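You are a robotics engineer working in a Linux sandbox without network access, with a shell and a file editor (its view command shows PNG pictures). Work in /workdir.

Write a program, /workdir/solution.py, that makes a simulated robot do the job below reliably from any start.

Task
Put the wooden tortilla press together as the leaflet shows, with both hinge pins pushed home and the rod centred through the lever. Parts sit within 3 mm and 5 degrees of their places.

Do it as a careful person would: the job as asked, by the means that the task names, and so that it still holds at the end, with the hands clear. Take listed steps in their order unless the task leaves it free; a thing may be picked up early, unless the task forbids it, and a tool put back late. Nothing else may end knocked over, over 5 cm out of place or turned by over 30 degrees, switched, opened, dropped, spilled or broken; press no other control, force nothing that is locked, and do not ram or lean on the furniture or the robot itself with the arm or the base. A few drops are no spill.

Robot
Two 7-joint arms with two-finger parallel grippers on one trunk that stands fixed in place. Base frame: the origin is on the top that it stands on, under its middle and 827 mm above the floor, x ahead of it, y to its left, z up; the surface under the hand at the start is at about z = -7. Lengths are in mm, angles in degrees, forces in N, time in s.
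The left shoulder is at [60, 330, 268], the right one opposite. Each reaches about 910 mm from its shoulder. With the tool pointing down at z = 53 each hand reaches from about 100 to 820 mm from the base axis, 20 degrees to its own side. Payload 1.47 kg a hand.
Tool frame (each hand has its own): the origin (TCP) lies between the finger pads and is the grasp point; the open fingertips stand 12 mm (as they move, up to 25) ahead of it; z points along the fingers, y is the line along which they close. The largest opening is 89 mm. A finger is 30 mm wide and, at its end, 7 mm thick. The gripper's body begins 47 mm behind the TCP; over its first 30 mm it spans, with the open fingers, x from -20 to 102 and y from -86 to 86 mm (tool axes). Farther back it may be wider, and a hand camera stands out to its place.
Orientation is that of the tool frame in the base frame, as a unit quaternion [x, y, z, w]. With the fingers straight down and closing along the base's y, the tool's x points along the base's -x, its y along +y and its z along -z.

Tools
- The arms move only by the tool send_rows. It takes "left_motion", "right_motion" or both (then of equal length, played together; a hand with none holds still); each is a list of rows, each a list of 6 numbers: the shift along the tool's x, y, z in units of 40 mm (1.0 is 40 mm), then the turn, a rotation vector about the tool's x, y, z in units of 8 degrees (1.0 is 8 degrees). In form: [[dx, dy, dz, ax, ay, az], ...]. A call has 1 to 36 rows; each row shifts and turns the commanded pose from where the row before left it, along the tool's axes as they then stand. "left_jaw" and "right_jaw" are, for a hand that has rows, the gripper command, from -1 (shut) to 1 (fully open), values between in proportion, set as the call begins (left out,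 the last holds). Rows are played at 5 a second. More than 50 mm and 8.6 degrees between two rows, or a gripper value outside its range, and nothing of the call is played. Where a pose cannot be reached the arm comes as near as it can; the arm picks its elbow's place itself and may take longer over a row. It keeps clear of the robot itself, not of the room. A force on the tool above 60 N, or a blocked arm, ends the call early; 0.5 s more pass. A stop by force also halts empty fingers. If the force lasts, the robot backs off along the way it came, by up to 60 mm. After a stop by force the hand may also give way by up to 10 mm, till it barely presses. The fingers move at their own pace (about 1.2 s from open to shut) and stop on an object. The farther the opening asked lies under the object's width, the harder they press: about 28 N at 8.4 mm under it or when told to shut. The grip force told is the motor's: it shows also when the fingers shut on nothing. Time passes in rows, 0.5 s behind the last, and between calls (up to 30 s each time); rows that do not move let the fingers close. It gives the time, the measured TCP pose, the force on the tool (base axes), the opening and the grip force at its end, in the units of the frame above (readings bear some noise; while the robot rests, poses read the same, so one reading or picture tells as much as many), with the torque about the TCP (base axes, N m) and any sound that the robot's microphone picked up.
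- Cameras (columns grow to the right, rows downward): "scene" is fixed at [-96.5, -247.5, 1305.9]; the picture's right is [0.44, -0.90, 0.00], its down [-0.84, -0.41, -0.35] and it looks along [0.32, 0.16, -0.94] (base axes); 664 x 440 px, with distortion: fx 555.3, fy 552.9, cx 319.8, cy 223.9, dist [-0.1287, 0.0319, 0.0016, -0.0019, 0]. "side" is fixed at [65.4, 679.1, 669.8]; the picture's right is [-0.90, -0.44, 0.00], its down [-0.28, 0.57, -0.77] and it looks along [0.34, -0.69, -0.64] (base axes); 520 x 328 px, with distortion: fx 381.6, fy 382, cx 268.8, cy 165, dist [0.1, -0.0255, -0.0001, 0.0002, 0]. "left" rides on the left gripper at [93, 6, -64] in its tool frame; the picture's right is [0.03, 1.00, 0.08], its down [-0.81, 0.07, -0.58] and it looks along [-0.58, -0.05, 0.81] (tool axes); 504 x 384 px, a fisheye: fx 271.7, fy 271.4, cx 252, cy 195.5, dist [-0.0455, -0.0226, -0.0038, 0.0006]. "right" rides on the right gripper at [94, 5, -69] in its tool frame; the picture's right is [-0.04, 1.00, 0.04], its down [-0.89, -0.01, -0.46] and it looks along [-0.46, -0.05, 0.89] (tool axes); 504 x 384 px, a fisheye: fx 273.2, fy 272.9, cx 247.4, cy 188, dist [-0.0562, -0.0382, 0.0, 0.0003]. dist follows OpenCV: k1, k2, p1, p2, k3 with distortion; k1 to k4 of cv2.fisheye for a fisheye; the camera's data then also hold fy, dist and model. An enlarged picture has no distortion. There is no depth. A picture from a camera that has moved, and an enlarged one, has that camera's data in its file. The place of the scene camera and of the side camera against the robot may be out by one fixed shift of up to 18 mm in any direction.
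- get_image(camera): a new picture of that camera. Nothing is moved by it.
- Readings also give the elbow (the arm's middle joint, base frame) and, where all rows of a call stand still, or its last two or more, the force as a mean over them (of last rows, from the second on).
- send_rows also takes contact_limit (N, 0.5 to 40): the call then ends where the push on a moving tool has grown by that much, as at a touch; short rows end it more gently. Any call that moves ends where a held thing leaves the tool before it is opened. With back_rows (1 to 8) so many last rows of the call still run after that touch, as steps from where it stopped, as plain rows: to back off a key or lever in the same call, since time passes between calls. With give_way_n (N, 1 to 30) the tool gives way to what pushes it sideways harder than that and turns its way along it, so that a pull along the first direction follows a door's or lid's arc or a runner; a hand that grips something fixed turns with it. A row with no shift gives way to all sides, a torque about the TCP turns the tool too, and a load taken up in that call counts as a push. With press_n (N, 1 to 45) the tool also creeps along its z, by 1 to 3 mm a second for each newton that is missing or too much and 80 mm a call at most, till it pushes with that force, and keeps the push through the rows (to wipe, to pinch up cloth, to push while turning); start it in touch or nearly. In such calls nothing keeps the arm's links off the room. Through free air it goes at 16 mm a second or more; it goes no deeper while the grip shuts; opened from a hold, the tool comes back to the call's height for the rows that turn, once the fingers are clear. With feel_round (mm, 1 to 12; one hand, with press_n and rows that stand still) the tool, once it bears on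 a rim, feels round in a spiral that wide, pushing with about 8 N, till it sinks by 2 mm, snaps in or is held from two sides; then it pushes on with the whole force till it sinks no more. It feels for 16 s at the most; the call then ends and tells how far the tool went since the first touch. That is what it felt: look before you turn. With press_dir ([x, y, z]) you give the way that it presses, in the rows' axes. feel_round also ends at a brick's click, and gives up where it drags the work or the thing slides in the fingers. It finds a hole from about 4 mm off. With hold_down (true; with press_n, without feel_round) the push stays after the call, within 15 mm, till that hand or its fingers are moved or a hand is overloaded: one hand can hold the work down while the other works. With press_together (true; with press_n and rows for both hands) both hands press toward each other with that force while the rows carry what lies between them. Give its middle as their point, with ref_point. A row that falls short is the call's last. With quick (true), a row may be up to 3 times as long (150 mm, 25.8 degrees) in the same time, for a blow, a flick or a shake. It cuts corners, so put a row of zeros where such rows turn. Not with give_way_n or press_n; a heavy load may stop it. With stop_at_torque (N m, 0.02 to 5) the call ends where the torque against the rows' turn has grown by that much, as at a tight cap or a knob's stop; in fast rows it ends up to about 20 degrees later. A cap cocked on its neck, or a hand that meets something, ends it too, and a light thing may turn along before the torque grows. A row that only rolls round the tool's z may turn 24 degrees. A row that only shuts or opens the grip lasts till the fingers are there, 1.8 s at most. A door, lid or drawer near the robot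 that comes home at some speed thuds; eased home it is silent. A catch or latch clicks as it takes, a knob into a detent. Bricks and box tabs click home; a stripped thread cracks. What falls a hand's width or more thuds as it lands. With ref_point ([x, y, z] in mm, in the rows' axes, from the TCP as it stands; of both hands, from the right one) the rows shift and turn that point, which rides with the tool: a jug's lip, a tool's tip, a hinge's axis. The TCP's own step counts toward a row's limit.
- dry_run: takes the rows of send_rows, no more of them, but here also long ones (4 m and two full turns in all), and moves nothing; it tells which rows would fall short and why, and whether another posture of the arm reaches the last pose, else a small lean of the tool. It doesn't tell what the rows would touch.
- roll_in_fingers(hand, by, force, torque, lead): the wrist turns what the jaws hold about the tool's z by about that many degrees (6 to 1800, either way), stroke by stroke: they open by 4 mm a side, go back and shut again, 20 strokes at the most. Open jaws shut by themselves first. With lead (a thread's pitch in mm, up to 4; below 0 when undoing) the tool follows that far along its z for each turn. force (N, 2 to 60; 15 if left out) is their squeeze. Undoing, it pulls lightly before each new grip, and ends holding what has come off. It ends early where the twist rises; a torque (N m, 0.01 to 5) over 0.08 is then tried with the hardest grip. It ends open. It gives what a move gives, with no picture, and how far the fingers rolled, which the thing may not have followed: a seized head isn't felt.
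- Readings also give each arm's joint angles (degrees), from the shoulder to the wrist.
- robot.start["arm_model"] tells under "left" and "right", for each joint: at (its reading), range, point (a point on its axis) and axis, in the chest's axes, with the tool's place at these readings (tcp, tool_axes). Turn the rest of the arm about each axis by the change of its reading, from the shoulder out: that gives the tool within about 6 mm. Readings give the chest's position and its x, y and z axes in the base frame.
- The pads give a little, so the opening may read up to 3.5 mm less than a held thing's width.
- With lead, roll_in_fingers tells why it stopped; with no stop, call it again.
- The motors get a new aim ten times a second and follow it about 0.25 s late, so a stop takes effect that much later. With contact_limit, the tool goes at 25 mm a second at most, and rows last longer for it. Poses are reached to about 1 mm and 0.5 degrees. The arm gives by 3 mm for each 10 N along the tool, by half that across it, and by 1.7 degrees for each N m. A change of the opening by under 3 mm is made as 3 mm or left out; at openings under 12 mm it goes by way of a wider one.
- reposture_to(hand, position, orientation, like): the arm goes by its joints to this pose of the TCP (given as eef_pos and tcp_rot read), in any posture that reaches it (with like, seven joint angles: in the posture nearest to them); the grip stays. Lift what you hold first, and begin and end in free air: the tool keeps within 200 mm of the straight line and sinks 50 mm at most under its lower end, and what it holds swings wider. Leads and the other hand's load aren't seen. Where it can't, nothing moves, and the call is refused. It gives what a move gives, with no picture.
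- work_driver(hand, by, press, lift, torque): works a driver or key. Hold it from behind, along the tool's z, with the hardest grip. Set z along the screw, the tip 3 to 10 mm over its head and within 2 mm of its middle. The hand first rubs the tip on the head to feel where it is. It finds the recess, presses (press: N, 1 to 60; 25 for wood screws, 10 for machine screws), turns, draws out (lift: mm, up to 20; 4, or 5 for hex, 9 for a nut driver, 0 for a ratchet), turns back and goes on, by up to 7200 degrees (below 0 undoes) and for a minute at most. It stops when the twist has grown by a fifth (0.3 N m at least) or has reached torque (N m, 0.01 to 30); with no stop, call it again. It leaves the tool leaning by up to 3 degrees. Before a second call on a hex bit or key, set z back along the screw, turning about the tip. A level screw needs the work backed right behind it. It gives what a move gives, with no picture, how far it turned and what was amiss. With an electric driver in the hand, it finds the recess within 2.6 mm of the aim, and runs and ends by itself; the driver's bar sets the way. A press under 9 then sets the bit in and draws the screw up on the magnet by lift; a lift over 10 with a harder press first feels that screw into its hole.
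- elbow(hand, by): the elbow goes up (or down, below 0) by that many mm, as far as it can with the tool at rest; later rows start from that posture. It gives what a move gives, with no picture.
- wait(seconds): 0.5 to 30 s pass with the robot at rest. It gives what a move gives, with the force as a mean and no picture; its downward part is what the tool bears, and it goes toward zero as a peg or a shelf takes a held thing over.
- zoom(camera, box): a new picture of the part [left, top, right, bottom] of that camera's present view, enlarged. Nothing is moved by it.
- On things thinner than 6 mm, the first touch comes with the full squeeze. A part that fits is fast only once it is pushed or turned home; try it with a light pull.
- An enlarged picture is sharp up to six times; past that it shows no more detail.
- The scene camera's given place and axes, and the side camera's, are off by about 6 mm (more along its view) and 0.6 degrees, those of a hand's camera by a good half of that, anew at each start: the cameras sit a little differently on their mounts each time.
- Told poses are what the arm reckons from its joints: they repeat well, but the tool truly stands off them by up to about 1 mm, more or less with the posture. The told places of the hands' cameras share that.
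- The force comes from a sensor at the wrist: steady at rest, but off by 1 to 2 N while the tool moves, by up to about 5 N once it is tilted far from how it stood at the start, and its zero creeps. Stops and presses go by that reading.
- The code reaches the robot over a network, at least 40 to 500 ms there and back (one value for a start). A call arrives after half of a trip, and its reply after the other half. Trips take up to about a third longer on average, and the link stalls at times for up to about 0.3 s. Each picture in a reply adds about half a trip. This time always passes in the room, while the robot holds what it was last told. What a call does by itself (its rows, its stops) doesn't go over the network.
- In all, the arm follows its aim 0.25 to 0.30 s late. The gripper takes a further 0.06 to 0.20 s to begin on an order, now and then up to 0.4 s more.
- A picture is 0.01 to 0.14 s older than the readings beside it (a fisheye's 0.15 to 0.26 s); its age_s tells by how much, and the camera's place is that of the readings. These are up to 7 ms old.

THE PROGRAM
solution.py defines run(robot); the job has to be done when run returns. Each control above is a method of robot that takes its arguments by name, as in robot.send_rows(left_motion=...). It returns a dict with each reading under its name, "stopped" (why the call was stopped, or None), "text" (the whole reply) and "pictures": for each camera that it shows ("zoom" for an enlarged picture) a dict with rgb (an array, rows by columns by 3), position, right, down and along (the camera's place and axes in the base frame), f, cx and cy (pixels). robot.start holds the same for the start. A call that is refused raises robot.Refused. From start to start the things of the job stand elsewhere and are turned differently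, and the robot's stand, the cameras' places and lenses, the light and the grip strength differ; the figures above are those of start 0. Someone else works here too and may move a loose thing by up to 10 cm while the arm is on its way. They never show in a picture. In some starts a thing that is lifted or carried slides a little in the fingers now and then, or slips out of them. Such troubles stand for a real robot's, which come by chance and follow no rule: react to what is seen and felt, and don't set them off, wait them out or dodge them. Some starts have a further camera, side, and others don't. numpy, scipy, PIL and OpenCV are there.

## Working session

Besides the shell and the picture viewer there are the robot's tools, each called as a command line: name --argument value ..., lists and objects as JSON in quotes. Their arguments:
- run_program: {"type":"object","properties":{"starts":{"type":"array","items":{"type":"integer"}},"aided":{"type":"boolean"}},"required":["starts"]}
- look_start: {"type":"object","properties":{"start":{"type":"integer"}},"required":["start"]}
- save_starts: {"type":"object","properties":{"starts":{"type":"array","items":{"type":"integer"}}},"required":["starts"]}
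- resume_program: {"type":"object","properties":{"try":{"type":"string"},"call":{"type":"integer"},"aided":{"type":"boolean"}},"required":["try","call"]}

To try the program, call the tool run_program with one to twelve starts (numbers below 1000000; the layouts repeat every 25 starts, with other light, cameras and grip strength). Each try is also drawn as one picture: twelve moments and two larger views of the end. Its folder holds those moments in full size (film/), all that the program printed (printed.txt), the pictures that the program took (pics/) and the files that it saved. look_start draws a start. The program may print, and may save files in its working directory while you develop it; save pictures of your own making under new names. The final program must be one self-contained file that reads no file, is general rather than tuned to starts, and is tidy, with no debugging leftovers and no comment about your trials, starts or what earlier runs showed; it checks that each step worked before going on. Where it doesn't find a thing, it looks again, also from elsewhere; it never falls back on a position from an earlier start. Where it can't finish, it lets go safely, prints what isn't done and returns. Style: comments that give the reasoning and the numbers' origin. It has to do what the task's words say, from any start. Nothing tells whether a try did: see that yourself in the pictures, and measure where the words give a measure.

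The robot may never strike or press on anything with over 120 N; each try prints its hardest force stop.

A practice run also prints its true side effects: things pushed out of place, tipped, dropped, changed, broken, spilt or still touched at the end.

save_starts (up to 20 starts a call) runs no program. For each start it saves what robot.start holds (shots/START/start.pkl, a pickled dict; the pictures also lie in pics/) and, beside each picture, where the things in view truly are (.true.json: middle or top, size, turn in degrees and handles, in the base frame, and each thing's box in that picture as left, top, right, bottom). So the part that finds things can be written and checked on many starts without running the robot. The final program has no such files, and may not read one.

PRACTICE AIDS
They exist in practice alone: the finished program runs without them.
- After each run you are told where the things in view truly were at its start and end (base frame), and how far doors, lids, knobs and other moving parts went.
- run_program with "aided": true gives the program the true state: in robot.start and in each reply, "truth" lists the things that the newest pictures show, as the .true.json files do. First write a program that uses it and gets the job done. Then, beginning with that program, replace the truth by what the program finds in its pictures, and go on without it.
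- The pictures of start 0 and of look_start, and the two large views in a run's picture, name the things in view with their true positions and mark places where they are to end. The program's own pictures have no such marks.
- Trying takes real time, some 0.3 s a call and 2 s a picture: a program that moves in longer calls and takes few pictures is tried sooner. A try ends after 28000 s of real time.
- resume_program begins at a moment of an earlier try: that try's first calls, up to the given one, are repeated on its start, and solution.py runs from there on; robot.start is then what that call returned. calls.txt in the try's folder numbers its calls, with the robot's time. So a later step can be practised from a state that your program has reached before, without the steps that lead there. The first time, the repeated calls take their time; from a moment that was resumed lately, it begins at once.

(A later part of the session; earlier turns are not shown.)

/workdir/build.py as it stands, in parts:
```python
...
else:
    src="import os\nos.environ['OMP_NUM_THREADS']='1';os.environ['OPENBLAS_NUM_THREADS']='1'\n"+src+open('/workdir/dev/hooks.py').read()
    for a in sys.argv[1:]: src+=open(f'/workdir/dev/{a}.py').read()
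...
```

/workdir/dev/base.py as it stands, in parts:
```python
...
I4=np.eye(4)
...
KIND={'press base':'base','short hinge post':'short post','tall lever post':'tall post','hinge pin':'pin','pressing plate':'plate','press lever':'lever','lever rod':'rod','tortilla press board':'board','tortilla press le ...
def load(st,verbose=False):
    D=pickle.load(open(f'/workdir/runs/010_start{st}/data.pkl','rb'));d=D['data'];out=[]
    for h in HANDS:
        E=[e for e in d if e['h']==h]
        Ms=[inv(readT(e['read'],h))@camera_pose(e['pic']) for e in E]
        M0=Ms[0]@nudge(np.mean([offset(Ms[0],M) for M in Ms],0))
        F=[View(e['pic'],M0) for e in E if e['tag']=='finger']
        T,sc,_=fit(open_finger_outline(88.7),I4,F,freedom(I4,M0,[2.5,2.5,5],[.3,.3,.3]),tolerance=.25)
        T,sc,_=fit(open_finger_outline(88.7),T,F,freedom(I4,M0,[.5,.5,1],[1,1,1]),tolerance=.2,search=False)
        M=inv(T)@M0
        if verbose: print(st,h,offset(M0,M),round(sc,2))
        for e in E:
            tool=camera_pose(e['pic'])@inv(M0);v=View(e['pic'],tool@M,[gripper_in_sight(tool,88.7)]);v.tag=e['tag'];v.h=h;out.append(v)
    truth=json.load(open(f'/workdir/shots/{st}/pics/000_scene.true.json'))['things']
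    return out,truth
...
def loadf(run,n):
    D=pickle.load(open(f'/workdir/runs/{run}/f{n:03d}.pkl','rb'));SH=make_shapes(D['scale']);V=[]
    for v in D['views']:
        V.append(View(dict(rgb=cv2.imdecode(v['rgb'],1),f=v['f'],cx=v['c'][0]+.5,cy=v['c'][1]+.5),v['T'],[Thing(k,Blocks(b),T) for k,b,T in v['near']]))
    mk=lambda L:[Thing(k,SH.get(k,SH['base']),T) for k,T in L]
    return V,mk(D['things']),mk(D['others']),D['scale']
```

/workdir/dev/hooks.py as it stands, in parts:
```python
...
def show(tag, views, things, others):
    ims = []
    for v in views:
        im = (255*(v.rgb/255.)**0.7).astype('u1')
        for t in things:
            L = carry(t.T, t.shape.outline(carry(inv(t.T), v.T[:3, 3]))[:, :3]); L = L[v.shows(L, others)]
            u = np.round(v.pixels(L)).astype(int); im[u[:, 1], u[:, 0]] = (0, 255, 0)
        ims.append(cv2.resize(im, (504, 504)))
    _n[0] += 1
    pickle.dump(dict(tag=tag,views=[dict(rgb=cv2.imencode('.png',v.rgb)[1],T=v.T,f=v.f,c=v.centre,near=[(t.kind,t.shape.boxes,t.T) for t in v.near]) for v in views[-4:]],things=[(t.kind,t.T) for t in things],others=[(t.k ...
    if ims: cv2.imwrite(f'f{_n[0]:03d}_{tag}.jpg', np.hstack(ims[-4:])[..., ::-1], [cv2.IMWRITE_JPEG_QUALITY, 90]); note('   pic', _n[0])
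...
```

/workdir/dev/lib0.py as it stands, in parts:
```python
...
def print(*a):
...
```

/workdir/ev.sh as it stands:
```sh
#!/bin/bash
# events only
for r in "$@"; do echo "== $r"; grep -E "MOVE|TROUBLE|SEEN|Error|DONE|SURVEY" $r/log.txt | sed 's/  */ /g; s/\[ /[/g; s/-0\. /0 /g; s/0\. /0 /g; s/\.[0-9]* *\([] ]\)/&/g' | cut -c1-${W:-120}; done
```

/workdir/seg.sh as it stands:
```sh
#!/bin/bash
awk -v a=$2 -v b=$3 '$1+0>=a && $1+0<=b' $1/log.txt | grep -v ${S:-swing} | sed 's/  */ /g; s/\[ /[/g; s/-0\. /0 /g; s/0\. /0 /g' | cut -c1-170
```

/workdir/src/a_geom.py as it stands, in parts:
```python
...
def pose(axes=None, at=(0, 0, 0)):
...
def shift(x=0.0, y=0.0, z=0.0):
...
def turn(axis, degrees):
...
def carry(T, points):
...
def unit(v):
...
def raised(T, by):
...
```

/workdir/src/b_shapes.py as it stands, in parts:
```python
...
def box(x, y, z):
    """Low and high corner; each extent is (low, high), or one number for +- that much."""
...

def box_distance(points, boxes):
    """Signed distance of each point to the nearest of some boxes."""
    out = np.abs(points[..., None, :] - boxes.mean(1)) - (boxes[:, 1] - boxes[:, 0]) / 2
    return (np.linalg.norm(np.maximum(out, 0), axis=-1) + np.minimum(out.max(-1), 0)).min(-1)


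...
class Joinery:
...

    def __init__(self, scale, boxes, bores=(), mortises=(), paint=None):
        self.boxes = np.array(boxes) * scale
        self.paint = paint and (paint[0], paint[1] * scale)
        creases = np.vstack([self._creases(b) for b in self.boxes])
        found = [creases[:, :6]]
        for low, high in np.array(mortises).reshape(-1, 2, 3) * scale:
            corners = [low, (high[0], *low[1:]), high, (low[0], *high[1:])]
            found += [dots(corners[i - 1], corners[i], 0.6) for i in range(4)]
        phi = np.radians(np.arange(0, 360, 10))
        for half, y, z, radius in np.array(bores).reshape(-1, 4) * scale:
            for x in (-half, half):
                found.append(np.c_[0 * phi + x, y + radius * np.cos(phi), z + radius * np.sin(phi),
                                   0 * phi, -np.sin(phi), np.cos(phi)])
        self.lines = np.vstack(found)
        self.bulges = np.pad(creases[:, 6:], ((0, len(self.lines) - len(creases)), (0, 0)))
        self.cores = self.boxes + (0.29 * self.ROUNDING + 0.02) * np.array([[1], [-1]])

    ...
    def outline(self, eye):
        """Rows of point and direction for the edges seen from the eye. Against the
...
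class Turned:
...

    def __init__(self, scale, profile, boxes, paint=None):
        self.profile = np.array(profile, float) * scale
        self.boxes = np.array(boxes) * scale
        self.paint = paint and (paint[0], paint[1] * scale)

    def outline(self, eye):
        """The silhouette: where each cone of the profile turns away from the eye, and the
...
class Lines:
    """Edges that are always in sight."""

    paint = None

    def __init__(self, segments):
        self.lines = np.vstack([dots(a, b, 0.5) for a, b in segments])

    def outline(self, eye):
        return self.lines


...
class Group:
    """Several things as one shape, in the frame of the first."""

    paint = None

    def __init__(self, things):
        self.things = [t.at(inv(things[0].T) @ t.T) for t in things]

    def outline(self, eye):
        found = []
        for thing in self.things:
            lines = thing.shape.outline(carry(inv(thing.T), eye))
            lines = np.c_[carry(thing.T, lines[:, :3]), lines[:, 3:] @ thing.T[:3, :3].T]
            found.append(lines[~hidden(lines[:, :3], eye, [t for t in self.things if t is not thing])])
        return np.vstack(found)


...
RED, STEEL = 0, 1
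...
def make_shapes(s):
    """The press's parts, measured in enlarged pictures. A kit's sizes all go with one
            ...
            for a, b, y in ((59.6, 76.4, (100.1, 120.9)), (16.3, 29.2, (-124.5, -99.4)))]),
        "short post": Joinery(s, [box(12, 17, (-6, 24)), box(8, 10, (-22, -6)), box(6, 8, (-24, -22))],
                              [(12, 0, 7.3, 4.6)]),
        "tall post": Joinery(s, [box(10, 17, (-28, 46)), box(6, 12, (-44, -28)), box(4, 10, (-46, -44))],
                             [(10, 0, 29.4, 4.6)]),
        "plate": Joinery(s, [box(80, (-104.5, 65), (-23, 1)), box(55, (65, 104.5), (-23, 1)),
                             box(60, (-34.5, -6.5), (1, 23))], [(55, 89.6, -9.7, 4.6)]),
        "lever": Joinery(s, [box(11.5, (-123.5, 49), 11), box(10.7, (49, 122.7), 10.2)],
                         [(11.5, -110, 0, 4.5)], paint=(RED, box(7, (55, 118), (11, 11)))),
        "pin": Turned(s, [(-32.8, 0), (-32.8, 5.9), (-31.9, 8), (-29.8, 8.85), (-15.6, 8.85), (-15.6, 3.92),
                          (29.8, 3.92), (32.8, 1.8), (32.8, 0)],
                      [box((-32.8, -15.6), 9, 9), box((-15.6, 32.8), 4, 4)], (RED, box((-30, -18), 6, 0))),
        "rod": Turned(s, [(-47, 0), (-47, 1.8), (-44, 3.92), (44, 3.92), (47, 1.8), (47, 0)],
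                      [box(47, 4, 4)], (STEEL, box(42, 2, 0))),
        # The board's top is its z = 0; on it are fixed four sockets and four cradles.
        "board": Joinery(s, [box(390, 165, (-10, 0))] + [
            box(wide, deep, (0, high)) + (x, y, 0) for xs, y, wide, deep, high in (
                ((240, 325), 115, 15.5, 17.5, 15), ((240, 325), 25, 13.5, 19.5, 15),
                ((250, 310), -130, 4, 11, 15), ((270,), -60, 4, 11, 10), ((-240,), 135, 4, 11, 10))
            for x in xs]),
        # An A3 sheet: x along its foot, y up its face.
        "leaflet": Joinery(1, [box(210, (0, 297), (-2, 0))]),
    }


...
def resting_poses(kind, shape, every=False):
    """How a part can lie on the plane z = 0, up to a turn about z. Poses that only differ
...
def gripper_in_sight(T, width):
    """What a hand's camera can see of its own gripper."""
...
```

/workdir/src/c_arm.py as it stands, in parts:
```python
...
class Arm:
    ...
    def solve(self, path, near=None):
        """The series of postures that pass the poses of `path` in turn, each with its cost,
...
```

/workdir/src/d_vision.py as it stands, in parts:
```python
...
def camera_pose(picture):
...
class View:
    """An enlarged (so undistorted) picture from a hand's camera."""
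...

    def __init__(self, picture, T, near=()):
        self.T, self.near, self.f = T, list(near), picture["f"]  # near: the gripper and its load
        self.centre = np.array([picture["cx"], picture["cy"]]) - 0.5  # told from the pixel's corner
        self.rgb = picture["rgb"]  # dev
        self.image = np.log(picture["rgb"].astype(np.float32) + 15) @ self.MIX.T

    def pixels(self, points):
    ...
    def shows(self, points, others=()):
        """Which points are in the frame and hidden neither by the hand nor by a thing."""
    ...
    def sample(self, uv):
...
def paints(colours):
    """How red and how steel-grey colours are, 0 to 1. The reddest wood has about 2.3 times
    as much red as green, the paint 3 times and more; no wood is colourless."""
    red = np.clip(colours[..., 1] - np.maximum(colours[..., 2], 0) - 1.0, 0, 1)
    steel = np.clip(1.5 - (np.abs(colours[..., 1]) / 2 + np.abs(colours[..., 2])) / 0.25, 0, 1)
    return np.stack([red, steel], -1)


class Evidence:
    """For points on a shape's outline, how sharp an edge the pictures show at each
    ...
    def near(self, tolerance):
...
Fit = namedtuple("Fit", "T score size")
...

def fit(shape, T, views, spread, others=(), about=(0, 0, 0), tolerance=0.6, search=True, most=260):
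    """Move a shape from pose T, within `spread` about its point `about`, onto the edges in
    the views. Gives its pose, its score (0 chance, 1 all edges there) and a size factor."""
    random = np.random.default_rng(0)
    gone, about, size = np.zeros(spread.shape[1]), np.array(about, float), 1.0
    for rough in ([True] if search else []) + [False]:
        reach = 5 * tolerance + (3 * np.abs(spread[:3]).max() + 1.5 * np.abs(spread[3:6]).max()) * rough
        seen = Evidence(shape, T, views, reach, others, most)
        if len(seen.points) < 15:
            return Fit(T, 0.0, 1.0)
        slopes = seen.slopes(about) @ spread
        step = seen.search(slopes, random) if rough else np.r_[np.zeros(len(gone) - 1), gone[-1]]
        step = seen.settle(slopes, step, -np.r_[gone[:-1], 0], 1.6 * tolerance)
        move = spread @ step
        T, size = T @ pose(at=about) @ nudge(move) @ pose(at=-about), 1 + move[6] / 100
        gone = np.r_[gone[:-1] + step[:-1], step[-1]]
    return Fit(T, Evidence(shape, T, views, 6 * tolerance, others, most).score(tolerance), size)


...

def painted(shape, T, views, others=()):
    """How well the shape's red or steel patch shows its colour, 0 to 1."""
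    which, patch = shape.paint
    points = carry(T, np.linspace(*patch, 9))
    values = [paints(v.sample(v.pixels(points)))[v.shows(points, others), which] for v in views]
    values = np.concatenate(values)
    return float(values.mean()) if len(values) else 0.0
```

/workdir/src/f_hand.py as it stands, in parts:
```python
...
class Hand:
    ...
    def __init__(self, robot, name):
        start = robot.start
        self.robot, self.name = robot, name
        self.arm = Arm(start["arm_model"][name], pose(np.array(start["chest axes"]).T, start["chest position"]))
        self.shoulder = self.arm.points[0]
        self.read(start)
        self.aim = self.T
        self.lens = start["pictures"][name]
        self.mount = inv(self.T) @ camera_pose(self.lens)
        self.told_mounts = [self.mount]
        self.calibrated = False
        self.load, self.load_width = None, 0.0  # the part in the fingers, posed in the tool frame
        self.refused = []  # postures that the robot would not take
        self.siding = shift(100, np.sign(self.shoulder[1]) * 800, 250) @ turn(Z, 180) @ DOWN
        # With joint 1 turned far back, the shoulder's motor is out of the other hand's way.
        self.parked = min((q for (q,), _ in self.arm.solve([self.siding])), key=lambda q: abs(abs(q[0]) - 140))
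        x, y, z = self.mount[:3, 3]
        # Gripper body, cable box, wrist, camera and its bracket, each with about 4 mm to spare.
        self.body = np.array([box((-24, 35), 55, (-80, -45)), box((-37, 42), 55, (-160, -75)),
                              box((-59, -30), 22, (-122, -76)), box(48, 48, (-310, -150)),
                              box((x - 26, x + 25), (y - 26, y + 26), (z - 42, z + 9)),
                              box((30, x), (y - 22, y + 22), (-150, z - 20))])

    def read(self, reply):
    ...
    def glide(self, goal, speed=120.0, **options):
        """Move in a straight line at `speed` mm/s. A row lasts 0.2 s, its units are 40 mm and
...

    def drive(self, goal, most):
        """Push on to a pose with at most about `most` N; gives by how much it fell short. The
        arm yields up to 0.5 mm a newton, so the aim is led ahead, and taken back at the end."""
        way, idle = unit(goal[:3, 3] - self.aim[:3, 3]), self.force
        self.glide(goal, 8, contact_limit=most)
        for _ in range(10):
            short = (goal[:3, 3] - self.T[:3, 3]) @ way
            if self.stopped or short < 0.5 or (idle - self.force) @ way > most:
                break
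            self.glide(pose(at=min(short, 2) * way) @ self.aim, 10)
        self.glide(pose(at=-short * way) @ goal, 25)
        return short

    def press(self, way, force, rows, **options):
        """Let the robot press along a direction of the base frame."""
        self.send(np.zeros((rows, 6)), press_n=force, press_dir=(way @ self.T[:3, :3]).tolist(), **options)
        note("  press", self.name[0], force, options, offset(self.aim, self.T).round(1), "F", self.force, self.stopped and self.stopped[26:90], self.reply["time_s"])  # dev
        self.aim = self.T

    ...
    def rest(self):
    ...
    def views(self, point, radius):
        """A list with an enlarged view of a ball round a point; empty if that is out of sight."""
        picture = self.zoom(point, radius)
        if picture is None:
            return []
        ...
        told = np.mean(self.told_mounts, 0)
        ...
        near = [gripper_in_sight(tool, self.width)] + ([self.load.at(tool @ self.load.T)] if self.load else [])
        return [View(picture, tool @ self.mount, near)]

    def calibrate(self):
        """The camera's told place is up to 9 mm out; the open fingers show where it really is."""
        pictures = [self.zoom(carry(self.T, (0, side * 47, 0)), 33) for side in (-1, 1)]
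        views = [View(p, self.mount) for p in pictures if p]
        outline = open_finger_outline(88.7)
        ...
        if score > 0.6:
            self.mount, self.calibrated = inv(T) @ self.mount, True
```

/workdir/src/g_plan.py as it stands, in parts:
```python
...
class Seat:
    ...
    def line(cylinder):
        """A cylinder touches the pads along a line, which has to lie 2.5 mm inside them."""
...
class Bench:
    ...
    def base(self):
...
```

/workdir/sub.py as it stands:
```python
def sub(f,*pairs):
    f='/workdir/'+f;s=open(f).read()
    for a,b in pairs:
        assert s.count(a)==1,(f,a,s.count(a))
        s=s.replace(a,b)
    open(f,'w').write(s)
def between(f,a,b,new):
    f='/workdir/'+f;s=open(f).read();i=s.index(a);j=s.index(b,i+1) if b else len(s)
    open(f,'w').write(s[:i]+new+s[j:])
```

```bash
cd /workdir
cat > dev/t_rod.py <<'E'
exec(open('/workdir/dev/base.py').read())
for run,n in (('023_start7',70),('023_start7',78)):
    V,Th,O,s=loadf(run,n);t=Th[0]
    e=Evidence(t.shape,t.T,V,3.6,O);near=e.near(.6)
    print(len(e.points),near.mean(0)[::4].round(2),e.edges.mean(0)[26:47].round(2),painted(t.shape,t.T,V,O))
    for v in V:
        x=np.arange(-80,60,4.);P=carry(t.T,np.outer(x,X));print((paints(v.sample(v.pixels(P)))[:,1]*v.shows(P,O)).round(1))
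        P=carry(t.T,np.outer(np.arange(-6,6.1,.5),Y)+[-10,0,0]);print(v.sample(v.pixels(P)).T.round(2))
E
python dev/t_rod.py
```

```text
520 [0.24 0.33 0.35 0.36 0.34 0.34 0.4  0.44 0.57 0.57 0.64 0.36 0.34 0.29 0.21 0.25 0.28 0.3  0.22] [0.02 0.02 0.06 0.04 0.04 0.03 0.04 0.02 0.04 0.12 0.12 0.07 0.05 0.03 0.01 0.   0.02 0.01 0.02 0.1  0.05] 1.0
[0.  0.  0.  0.  0.  0.  0.  0.  0.  0.9 1.  1.  1.  1.  1.  1.  1.  1.  1.  1.  1.  1.  1.  1.  1.  1.  1.  1.  1.  1.  1.  1.  0.  0.  0. ]
[[ 4.84  4.87  4.86  4.87  4.73  4.55  4.67  5.06  5.4   5.44  5.18  4.84  4.72  4.74  4.79  4.8   4.83  4.85  4.77  4.72  4.73  4.79  4.8   4.82  4.82]
 [ 0.22  0.21  0.22  0.21  0.2   0.13 -0.01 -0.05 -0.06 -0.06 -0.06 -0.07 -0.05 -0.02 -0.01  0.01  0.02  0.06  0.13  0.19  0.22  0.25  0.23  0.24  0.25]
 [ 0.37  0.37  0.36  0.34  0.35  0.25  0.12  0.05  0.04  0.05  0.05  0.06  0.08  0.07  0.07  0.09  0.13  0.15  0.22  0.33  0.4   0.42  0.44  0.42  0.43]]
[0.  0.  0.  0.  0.  0.  0.  0.  0.  1.  1.  1.  1.  1.  1.  1.  1.  1.  1.  1.  1.  1.  1.  1.  1.  1.  1.  1.  1.  1.  1.  1.  0.6 0.  0. ]
[[ 4.81  4.82  4.82  4.8   4.63  4.49  4.61  4.77  4.83  4.88  4.84  4.77  4.77  4.92  5.16  5.32  5.32  5.17  4.93  4.74  4.7   4.74  4.75  4.73  4.73]
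 [ 0.19  0.2   0.19  0.19  0.19  0.13  0.04 -0.03 -0.04 -0.03 -0.02 -0.04 -0.05 -0.04 -0.05 -0.05 -0.05 -0.03  0.02  0.11  0.17  0.22  0.23  0.26  0.22]
 [ 0.37  0.35  0.35  0.34  0.33  0.24  0.12  0.09  0.07  0.06  0.04  0.06  0.07  0.07  0.05  0.05  0.05  0.07  0.12  0.23  0.34  0.39  0.4   0.41  0.42]]
262 [0.31 0.36 0.42 0.35 0.47 0.39 0.39 0.35 0.62 0.7  0.67 0.32 0.12 0.12 0.2  0.39 0.37 0.29 0.05] [0.07 0.04 0.04 0.01 0.   0.02 0.01 0.02 0.11 0.1  0.12 0.08 0.06 0.08 0.03 0.06 0.02 0.02 0.02 0.01 0.01] 0.942277729511261
[0.  0.  0.  0.  0.  0.  0.  0.  0.  0.  0.  0.  0.  0.  0.  0.  0.  0.  0.  0.  0.  0.  0.3 1.  1.  1.  1.  1.  1.  1.  1.  1.  1.  1.  1. ]
[[4.38 4.36 4.38 4.39 4.38 4.38 4.4  4.38 4.38 4.38 4.4  4.4  4.43 4.45 4.48 4.47 4.45 4.48 4.49 4.47 4.43 4.42 4.44 4.43 4.41]
 [0.71 0.74 0.7  0.66 0.71 0.72 0.7  0.71 0.69 0.71 0.7  0.73 0.72 0.72 0.74 0.72 0.74 0.73 0.74 0.74 0.77 0.76 0.76 0.77 0.8 ]
 [0.31 0.28 0.29 0.29 0.25 0.27 0.28 0.3  0.3  0.3  0.28 0.29 0.31 0.32 0.31 0.34 0.36 0.33 0.32 0.32 0.33 0.33 0.31 0.32 0.34]]
[0. 0. 0. 0. 0. 0. 0. 0. 0. 0. 0. 0. 0. 0. 0. 0. 0. 0. 0. 0. 0. 0. 1. 1. 1. 1. 1. 1. 1. 1. 1. 1. 1. 1. 1.]
[[4.64 4.65 4.66 4.64 4.63 4.6  4.58 4.56 4.55 4.53 4.5  4.46 4.44 4.42 4.44 4.44 4.43 4.44 4.45 4.48 4.52 4.57 4.57 4.59 4.6 ]
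 [0.74 0.72 0.74 0.75 0.74 0.76 0.75 0.77 0.75 0.76 0.79 0.81 0.78 0.79 0.79 0.77 0.77 0.78 0.77 0.76 0.75 0.74 0.74 0.72 0.73]
 [0.41 0.43 0.4  0.4  0.4  0.41 0.41 0.39 0.39 0.38 0.35 0.36 0.35 0.34 0.33 0.32 0.33 0.35 0.33 0.34 0.36 0.35 0.37 0.36 0.38]]
```

```bash
cd /workdir && cat > dev/v_scene.py <<'E'
exec(open('/workdir/dev/base.py').read())
ims=[]
for st in range(12):
    S=pickle.load(open(f'shots/{st}/start.pkl','rb'));p=S['pictures']['scene'];T=camera_pose(p)
    xs=np.arange(1200,-600,-6.);ys=np.arange(1000,-1000,-6.);P=np.stack(np.broadcast_arrays(xs[:,None],ys[None],0.),-1)
    q=carry(inv(T),P.reshape(-1,3));K=np.array([[p['f'],0,p['cx']],[0,p.get('fy',p['f']),p['cy']],[0,0,1]])
    uv=cv2.projectPoints(q,np.zeros(3),np.zeros(3),K,np.array(p.get('dist',[0]*5),float))[0].reshape(len(xs),len(ys),2).astype('f4')
    im=cv2.remap(p['rgb'],uv,None,cv2.INTER_LINEAR)
    px=lambda x,y:(int((1000-y)/6),int((1200-x)/6))
    cv2.line(im,px(700,500),px(700,-500),(0,255,0),1)
    for s in(-1,1): cv2.circle(im,px(-240,s*690),20,(255,0,255),1)
    ims.append(im)
cv2.imwrite('v/a.jpg',np.vstack([np.hstack(ims[i:i+4]) for i in(0,4,8)])[...,::-1])
E
python dev/v_scene.py; sed -n 20,50p dev/collect.py
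```

```text
            try: s.last=s.r.reposture_to(hand=s.h,position=G[:3,3].tolist(),orientation=Rotation.from_matrix(G[:3,:3]).as_quat().tolist(),like=qq.tolist())
            except s.r.Refused as e: log('refused',e,G[:3,3],qq);return False
        e0=offset(T,s.T)
        s.last=s.r.wait(seconds=.5)
        log(s.h,T[:3,3].round(),e0.round(2),offset(T,s.T).round(2),'dq',(s.q-q).round(),'travel',abs(q-q0).max().round(),s.last['time_s'],round(time.time()-t,1))
        return True
    def zoom(s,tag,P,half):
        p=carry(inv(s.T@s.M),P);c=p[:2]/p[2]
        u=cv2.fisheye.distortPoints(np.array([[c-[half,0],c+[half,0]]]),s.K,s.dist)[0]
        box=np.clip([u[0,0],u[:,1].min()-4,u[1,0],u[:,1].max()+4],0,[504,376,504,384]).tolist()
        z=s.r.zoom(camera=s.h,box=box)['pictures']['zoom']
        s.data.append(dict(tag=tag,h=s.h,pic=z,read={k:v for k,v in s.last.items() if k not in('pictures','truth','arm_model')}))
def run(robot):
    data=[];hs={h:H(robot,h,data) for h in HANDS}
    ray=turn(Y,-18)[:3,2]
    park=lambda a:shift(100,a.sg*800,250)@turn(Z,a.sg*180)@DOWN
    try:
        hs['right'].go(park(hs['right']),2)
        for h in HANDS:
            a=hs[h];first=True
            rows=[(540,-12,[75,220,360]),(375,0,[360,220,75]),(210,8,[75,220,360])]
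            if h=='right': rows=[(x,l,y[::-1]) for x,l,y in rows]
            for x,lean,ys in rows:
                for y in ys:
                    R=turn(Y,lean)@turn(X,-a.sg*8)@turn(Z,a.sg*90)@DOWN;tgt=np.array([x,a.sg*y,0.])
                    T=pose(R[:3,:3],tgt-R[:3,:3]@(ray*400+a.M[:3,3]))
                    if a.go(T,2 if first else 1): a.zoom('survey',tgt,.56)
                    first=False
                    if x==375 and y==220:
                        for s in(-1,1): a.zoom('finger',carry(a.T,[0,s*47,0]),.3)
            if round(robot.start['left_eef_pos'][2]) in(306,286,276):
```

View /workdir/v/a.jpg

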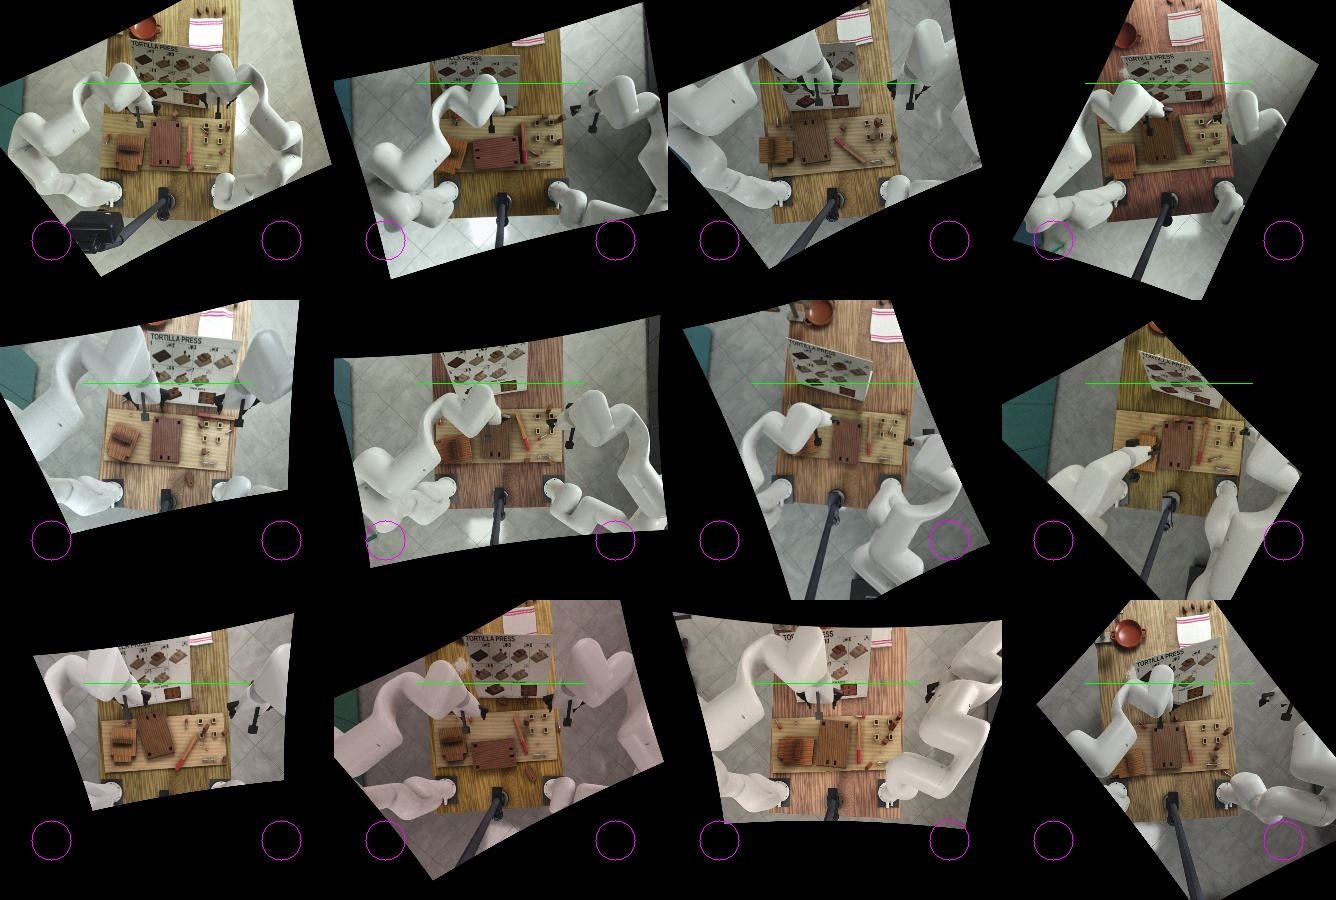

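```bash
cd /workdir && free -g | head -2; python -c "import cv2;print(cv2.__version__)"; cat > dev/t_cast.py <<'E'
exec(open('/workdir/dev/base.py').read())
for st in range(12):
    V,tr=load(st);out=[]
    for h in HANDS:
        F=[v for v in V if v.h==h and v.tag=='finger'];C=[]
        for v in F:
            tool=v.near[0].T
            P=carry(tool,[(x,s*44.35,z) for x in(-8,0,8) for z in(-15,-5,5) for s in(-1,1)]);uv=v.pixels(P);ok=((uv>5)&(uv<498)).all(1)
            C+=list(v.sample(uv)[ok])
        S=[]
        for t in tr:
            if KIND.get(t['name']) in ('rod','pin'):
                T=pose(at=t['centre'])@turn(Z,t['yaw']+180);P=carry(T,np.outer(np.arange(-8,22,3),X))
                for v in V:
                    if v.h==h and v.tag=='survey': S+=list(v.sample(v.pixels(P))[v.shows(P)])
        out+=[h[0],np.median(C,0),np.median(S,0) if S else None]
    print(st,*out)
E
python dev/t_cast.py
```

```text
               total        used        free      shared  buff/cache   available
Mem:               3           0           3           0           0           3
4.12.0
0 l [3.82 0.01 0.08] [ 4.9  -0.01  0.09] r [ 3.98 -0.03  0.08] [ 5.18 -0.11  0.05]
1 l [ 3.79 -0.08  0.06] [ 4.48 -0.06  0.09] r [ 4.22 -0.02  0.09] [ 5.13 -0.03  0.09]
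2 l [ 3.88 -0.04  0.02] [ 5.15 -0.03  0.01] r [ 3.82 -0.05 -0.01] [ 5.02 -0.12 -0.02]
3 l [ 4.04 -0.1   0.07] [ 4.91 -0.06  0.1 ] r [ 4.02 -0.08  0.07] [ 5.09 -0.08  0.06]
4 l [ 3.99 -0.    0.07] [5.28 0.   0.04] r [ 3.98 -0.01  0.06] [ 5.34 -0.04  0.02]
5 l [ 4.  -0.   0.1] [ 5.08 -0.01  0.07] r [4.02 0.1  0.09] [5.1  0.05 0.09]
6 l [ 3.97 -0.07  0.01] [ 4.77 -0.06  0.04] r [ 3.99 -0.04  0.02] [ 5.34 -0.07  0.02]
7 l [ 3.73 -0.02  0.08] [ 4.82 -0.04  0.07] r [ 4.05 -0.05  0.06] [ 5.09 -0.08  0.05]
8 l [3.96 0.01 0.05] [4.67 0.07 0.06] r [4.12 0.06 0.03] [5.02 0.11 0.07]
9 l [3.91 0.12 0.02] [5.18 0.15 0.02] r [3.85 0.25 0.02] [5.31 0.2  0.01]
10 l [4.15 0.1  0.09] [5.34 0.14 0.08] r [4.13 0.16 0.07] [5.09 0.18 0.1 ]
11 l [4.   0.04 0.02] [4.97 0.04 0.04] r [ 3.93 -0.05  0.01] [ 5.21 -0.06  0.02]
```

```bash
cd /workdir && cat > src/e_detect.py <<'E'


# ---------------------------------------------------------------------------
# Finding things on the table
# ---------------------------------------------------------------------------

class Chart:
    """Views from above, merged into one map for each height: only what really is at that
    height coincides in all of them. A map's layers are edges of eight directions, red and steel."""

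    CELL = 2.0
    CORNER, CELLS = np.array([40.0, -520.0]), np.array([380, 520])  # all that the hands can reach

    def __init__(self, views):
        self.views, self.maps = views, {}
        self.sheets = [self._sheet(view) for view in views]

    def _sheet(self, view):
        """A view's layers on the plane z = 0, and a last one that tells where it sees anything."""
        eye, ray = view.T[:3, 3], view.T[:3, :3] @ np.r_[(len(view.image) / 2 - view.centre) / view.f, 1]
        corner = (eye - ray * eye[2] / ray[2])[:2] - 330
        grid = np.dstack([*(np.mgrid[:660, :660] + corner[:, None, None]), np.zeros((660, 660))])
        image = view.sample(view.pixels(grid))
        steepness = []
        for blur in (2.4, 0.8):
            dx, dy = np.gradient(cv2.GaussianBlur(image, None, blur), axis=(0, 1))
            steepness.append(np.sqrt((dx ** 2 + dy ** 2).sum(2)))
        sharp = np.maximum(steepness[1] - steepness[0], 0) ** 2
        doubled = np.arctan2(*(cv2.GaussianBlur(a.sum(2), None, 1.2) for a in (-2 * dx * dy, dy ** 2 - dx ** 2)))
        layers = [sharp / (sharp + 0.02 ** 2) * np.maximum(np.cos(doubled - k * np.pi / 4), 0) ** 2 for k in range(8)]
        layers = [cv2.dilate(layer, np.ones((3, 3))) for layer in layers] + list(np.moveaxis(paints(image), 2, 0))
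        layers = np.dstack([cv2.GaussianBlur(a, None, 1.0) - cv2.blur(a, (41, 41)) for a in layers])[::2, ::2]
        seen = view.shows(grid[3::6, 3::6].reshape(-1, 3)).reshape(110, 110).astype(np.float32)
        seen = cv2.resize(cv2.erode(seen, np.ones((3, 3))), (330, 330))[..., None]
        return eye, corner, (100 * np.dstack([layers * seen, seen])).astype(np.int16)

    def map(self, z):
        """The layers at a height, in percent."""
        z = 4 * round(z / 4)
        if z not in self.maps:
            total = 0
            for eye, corner, sheet in self.sheets:
                spread = eye[2] / (eye[2] - z)
                x, y = (eye[:2] + (self.CORNER - eye[:2]) * spread - corner) / self.CELL
                total += cv2.warpAffine(sheet, np.array([[spread, 0, y], [0, spread, x]]), self.CELLS[::-1],
                                        flags=cv2.INTER_LINEAR | cv2.WARP_INVERSE_MAP)
            # Where few views agree that counts for less.
            self.maps[z] = np.moveaxis(total[..., :-1] / (total[..., -1:] / np.float32(100) + 0.7), 2, 0).astype(np.int8, "C")
        return self.maps[z]

    def places(self, shape, rest, count, area=None):
        """The likeliest (merit, pose) of a shape, turned about z and shifted from its pose `rest`."""
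        lines = shape.outline(carry(inv(rest), rest[:3, 3] + 400 * Z))
        lines = lines[np.linspace(0, len(lines) - 1, int(np.clip(len(lines) / 8, 40, 120))).astype(int)]
        ways = lines[:, 3:] @ rest[:3, :3].T
        points, bearings = carry(rest, lines[:, :3]), np.degrees(np.arctan2(ways[:, 1], ways[:, 0]))
        spots, paint = carry(rest, shape.paint[:, :3]), 8 + shape.paint[:, 3].astype(int)
        points = np.r_[points, spots]
        maps = [self.map(z) for z in points[:, 2]]
        area = np.array([(0, 0), self.CELLS]) if area is None else ((area - self.CORNER) / self.CELL).astype(int)
        best, yaws = np.zeros(self.CELLS, np.int16), np.zeros(self.CELLS)
        radius = max(np.linalg.norm(points[:, :2], axis=1).max(), 25)
        for yaw in np.arange(0, 360, np.degrees(4 / radius)):  # steps of 4 mm at the rim
            cells = np.round(carry(turn(Z, yaw), points)[:, :2] / self.CELL).astype(int)
            (x0, y0), (x1, y1) = np.maximum(area[0], -cells.min(0)), np.minimum(area[1], self.CELLS - cells.max(0).clip(0))
            if x0 < x1 and y0 < y1:
                total = np.zeros((x1 - x0, y1 - y0), np.int16)
                for layers, (x, y), k in zip(maps, cells, np.r_[np.round((bearings + yaw) / 22.5).astype(int) % 8, paint]):
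                    total += layers[k, x0 + x:x1 + x, y0 + y:y1 + y]
                better = total > best[x0:x1, y0:y1]
                best[x0:x1, y0:y1][better], yaws[x0:x1, y0:y1][better] = total[better], yaw
        peaks = np.argwhere((best == cv2.dilate(best, np.ones((7, 7)))) & (best > 0))
        peaks = peaks[np.argsort(-best[tuple(peaks.T)])[:count]]
        return [(best[x, y] / len(points), shift(*(self.CORNER + self.CELL * np.array([x, y]))) @ turn(Z, yaws[x, y]) @ rest)
                for x, y in peaks]
E
python - <<'E'
from sub import *
sub('src/b_shapes.py',
('''def box_distance(points, boxes):''','''def dabs(scale, stripes):
    """Rows of point and paint along stripes of (paint, start, end)."""
    return np.array([(*p, paint) for paint, *ends in stripes for p in np.linspace(*ends, 12) * scale]).reshape(-1, 4)


def box_distance(points, boxes):'''),
('''mortises=(), paint=None):
        self.boxes = np.array(boxes) * scale
        self.paint = paint and (paint[0], paint[1] * scale)''','''mortises=(), stripes=()):
        self.boxes, self.paint = np.array(boxes) * scale, dabs(scale, stripes)'''),
('''boxes, paint=None):
        self.profile = np.array(profile, float) * scale
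        self.boxes = np.array(boxes) * scale
        self.paint = paint and (paint[0], paint[1] * scale)''','''boxes, stripes):
        self.profile = np.array(profile, float) * scale
        self.boxes, self.paint = np.array(boxes) * scale, dabs(scale, stripes)'''),
('''    """Edges that are always in sight."""

    paint = None''','''    """Edges that are always in sight."""

    paint = dabs(1, ())'''),
('''in the frame of the first."""

    paint = None''','''in the frame of the first."""

    paint = dabs(1, ())'''),
("paint=(RED, box(7, (55, 118), (11, 11))))","stripes=[(RED, (0, 53, 10), (0, 119, 10))])"),
("(RED, box((-30, -18), 6, 0))),","\n                      [(RED, (-31.8, 0, 0), (-16.6, 0, 0)), (STEEL, (-10, 0, 0), (29, 0, 0))]),"),
("(STEEL, box(42, 2, 0))),","[(STEEL, (-44, 0, 0), (44, 0, 0))]),"),
('''[box(210, (0, 297), (-2, 0))]),''','''[box(210, (0, 297), (-2, 0))], stripes=[
            (STEEL, (side * 205, 5, 0), end) for side in (-1, 1) for end in ((0, 5, 0), (side * 205, 80, 0))]),'''),
)
import re
s=open('src/b_shapes.py').read();s=re.sub(r' +\n','\n',s).replace('STEEL','GREY');open('src/b_shapes.py','w').write(s)
sub('src/d_vision.py',
("def __init__(self, picture, T, near=()):","def __init__(self, picture, T, near=(), cast=0.0):"),
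("+ 15) @ self.MIX.T","+ 15) @ self.MIX.T - np.float32(cast)"),
("How red and how steel-grey colours are","How red and how grey (steel, paper) colours are"),
("    steel = np.clip","    grey = np.clip"),("[red, steel]","[red, grey]"),
("    return Fit(T, Evidence(shape, T, views, 6 * tolerance, others, most).score(tolerance), size)",
'''    votes, voters = paint_votes(carry(T, shape.paint[:, :3]), shape.paint[:, 3].astype(int), views, others)
    score = Evidence(shape, T, views, 6 * tolerance, others, most).score(tolerance)
    return Fit(T, score + 0.15 * votes.sum() / max(voters, 1), size)  # shiny steel has soft edges'''),
('''def fit(shape, T, views, spread''','''def paint_votes(points, paint, views, others):
    """For each point the views' votes on whether it shows its paint (1) or not (-1), and how many were cast."""
    votes, voters = np.zeros(len(points)), 0
    for view in views if len(points) else ():
        seen = view.shows(points, others)
        votes += seen * (2 * paints(view.sample(view.pixels(points)))[np.arange(len(points)), paint] - 1)
        voters += seen.sum()
    return votes, voters


def fit(shape, T, views, spread'''))
between('src/d_vision.py','def painted(',None,'''def lengthwise(shape, T, views, others):
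    """A round part's sides fit wherever it is along its axis, so slide its first stripe onto its paint."""
    start, end, paint = shape.paint[0, 0] - 1, shape.paint[11, 0] + 1, int(shape.paint[0, 3])
    slides = np.arange(-50, 50, 0.25)
    votes, _ = paint_votes(carry(T, np.outer(np.arange(start - 50, end + 51, 0.25), X)), paint, views, others)
    merit = np.convolve(votes, np.ones(round((end - start) / 0.25)), "valid")[:len(slides)]
    return T @ shift(slides[np.argmax(gaussian_filter1d(merit, 4) - 0.05 * np.abs(slides))])
''')
sub('src/f_hand.py',
("self.calibrated = False","self.calibrated, self.cast = False, 0.0"),
("View(picture, tool @ self.mount, near)","View(picture, tool @ self.mount, near, self.cast)"),
('''the open fingers show where it really is."""''','''the open fingers show where it really
        is, and their grey pads show its colour cast."""'''),
('''            self.mount, self.calibrated = inv(T) @ self.mount, True
''','''            self.mount, self.calibrated = inv(T) @ self.mount, True
            pads = carry(T, list(itertools.product((-8, 0, 8), (-44.3, 44.3), (-15, -5, 5))))
            self.cast = np.median(np.vstack([v.sample(v.pixels(pads))[v.shows(pads)] for v in views]), 0) * (0, 1, 1)
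'''),
('''        self.siding = shift(100, np.sign(self.shoulder[1]) * 800, 250) @ turn(Z, 180) @ DOWN
        # With joint 1 turned far back, the shoulder's motor is out of the other hand's way.
        self.parked = min((q for (q,), _ in self.arm.solve([self.siding])), key=lambda q: abs(abs(q[0]) - 140))
''','''        # With the arm turned out and back, its shoulder's motor is out of the other hand's way.
        self.side = np.sign(self.shoulder[1])
        self.siding = shift(*self.shoulder[:2]) @ turn(Z, 130 * self.side) @ shift(450, 0, 290) @ turn(Z, 180) @ DOWN
        self.parked = self.arm.solve([self.siding])[0][0][0]
'''))
between('src/f_hand.py','    def drive(','    def press(','''    def drive(self, goal, most):
        """Push on to a pose with at most about `most` N; gives by how much it fell short. The arm
        yields by a millimetre to every 1.5 N, sideways too, which would cant a pin in its bore.
        So the aim is led by what the readings lack, and taken back at the end."""
        way, idle = unit(goal[:3, 3] - self.aim[:3, 3]), self.force
        for _ in range(30):
            lack = goal[:3, 3] - self.T[:3, 3]
            short, spare = lack @ way, most - (idle - self.force) @ way
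            if short < 0.5 or spare < 0:
                break
            aside = lack - short * way
            aside *= max(0, 1 - 0.6 / max(np.linalg.norm(aside), 0.1))  # poses scatter by that much anyway
            self.glide(pose(at=min(short, 8, 1.5 + spare / 2.5) * way + aside) @ self.aim, 14)
        self.glide(pose(at=-short * way) @ goal, 25)
        return short

''')
sub('dev/base.py',("        for e in E:\n","""        P=carry(T,list(itertools.product((-8,0,8),(-44.3,44.3),(-15,-5,5))));cast=np.median(np.vstack([v.sample(v.pixels(P))[v.shows(P)] for v in F]),0)*(0,1,1)
        for e in E:
"""),("[gripper_in_sight(tool,88.7)])","[gripper_in_sight(tool,88.7)],cast)"),("for k,b,T in v['near']]))","for k,b,T in v['near']],v.get('cast',0.)))"))
sub('dev/hooks.py',("T=v.T,f=v.f,","T=v.T,f=v.f,cast=_job[0].hand.cast,"))
E
cat > dev/t_det0.py <<'E'
exec(open('/workdir/dev/base.py').read())
for st in map(int,sys.argv[1:]):
    V,tr=load(st);V=[v for v in V if v.tag=='survey'];t=time.time();C=Chart(V);print('start',st,round(time.time()-t,1))
    s=[t for t in tr if 'board' in t['name']][0]['size'][0]/780;SH=make_shapes(s);level=tr[0]['centre'][2]-15*s
    for k in SH:
        T=[x for x in tr if KIND.get(x['name'])==k];t=time.time()
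        rests=[shift(z=level)] if k=='board' else [shift(z=level-10*s)@turn(X,63)] if k=='leaflet' else [shift(z=level+14*s)] if k=='rod' else [raised(R,level-d) for R in resting_poses(k,SH[k]) for d in (0,10*s)]
        P=sorted([p for R in rests for p in C.places(SH[k],R,10)],key=lambda p:-p[0])
        off=lambda p:min(np.linalg.norm((p@(turn(X,-63)@shift(0,96.5,125) if k=='leaflet' else I4))[:3,3]-x['centre']) for x in T)
        print('  ',k,round(time.time()-t,1),' '.join(f'{m:.0f}/{off(p):.0f}' for m,p in P[:9]))
E
python dev/t_det0.py 0 9
```

```text
start 0 1.8
   base 0.7 39/2 29/10 19/14 17/34 16/42 16/17 15/37 15/12 15/41
   short post 0.8 52/1 49/2 44/11 35/10 32/158 31/363 31/346 31/60 30/68
   tall post 0.7 42/2 36/2 35/87 34/72 33/156 33/137 32/157 31/136 31/168
   plate 0.6 37/2 34/39 28/10 26/38 22/19 20/39 20/55 20/42 18/70
   lever 0.4 46/1 40/10 29/38 29/30 28/74 25/75 25/74 24/168 24/172
   pin 0.2 54/1 48/1 46/10 36/10 26/33 26/35 26/219 26/20 26/46
   rod 0.1 46/1 29/546 28/553 27/446 27/535 27/501 27/522 27/464 27/455
   board 0.2 42/3 24/85 22/83 22/75 21/43 21/19 20/23 20/29 19/55
   leaflet 1.0 15/8 12/30 11/493 11/47 11/62 11/46 11/467 11/19 11/33
start 9 1.8
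   base 0.8 35/1 23/10 15/43 14/29 14/383 14/13 14/41 14/15 14/369
   short post 0.8 34/107 33/399 32/1 31/354 31/89 31/193 31/23 31/110 30/0
   tall post 0.8 47/1 40/154 38/139 36/0 31/9 31/203 30/207 29/71 29/70
   plate 0.6 41/1 34/37 32/10 27/39 23/14 22/32 21/38 21/68 20/50
   lever 0.4 43/1 39/10 28/34 24/72 23/69 23/163 22/72 22/73 21/307
   pin 0.2 46/1 39/1 36/9 35/46 34/10 26/217 26/46 25/207 23/19
   rod 0.1 43/2 36/482 35/472 35/465 34/379 33/441 33/384 32/349 32/349
   board 0.2 41/3 24/77 23/81 23/23 23/25 22/39 22/67 21/45 19/97
   leaflet 1.1 16/8 12/89 11/512 11/499 11/519 11/460 11/247 11/477 11/443
```

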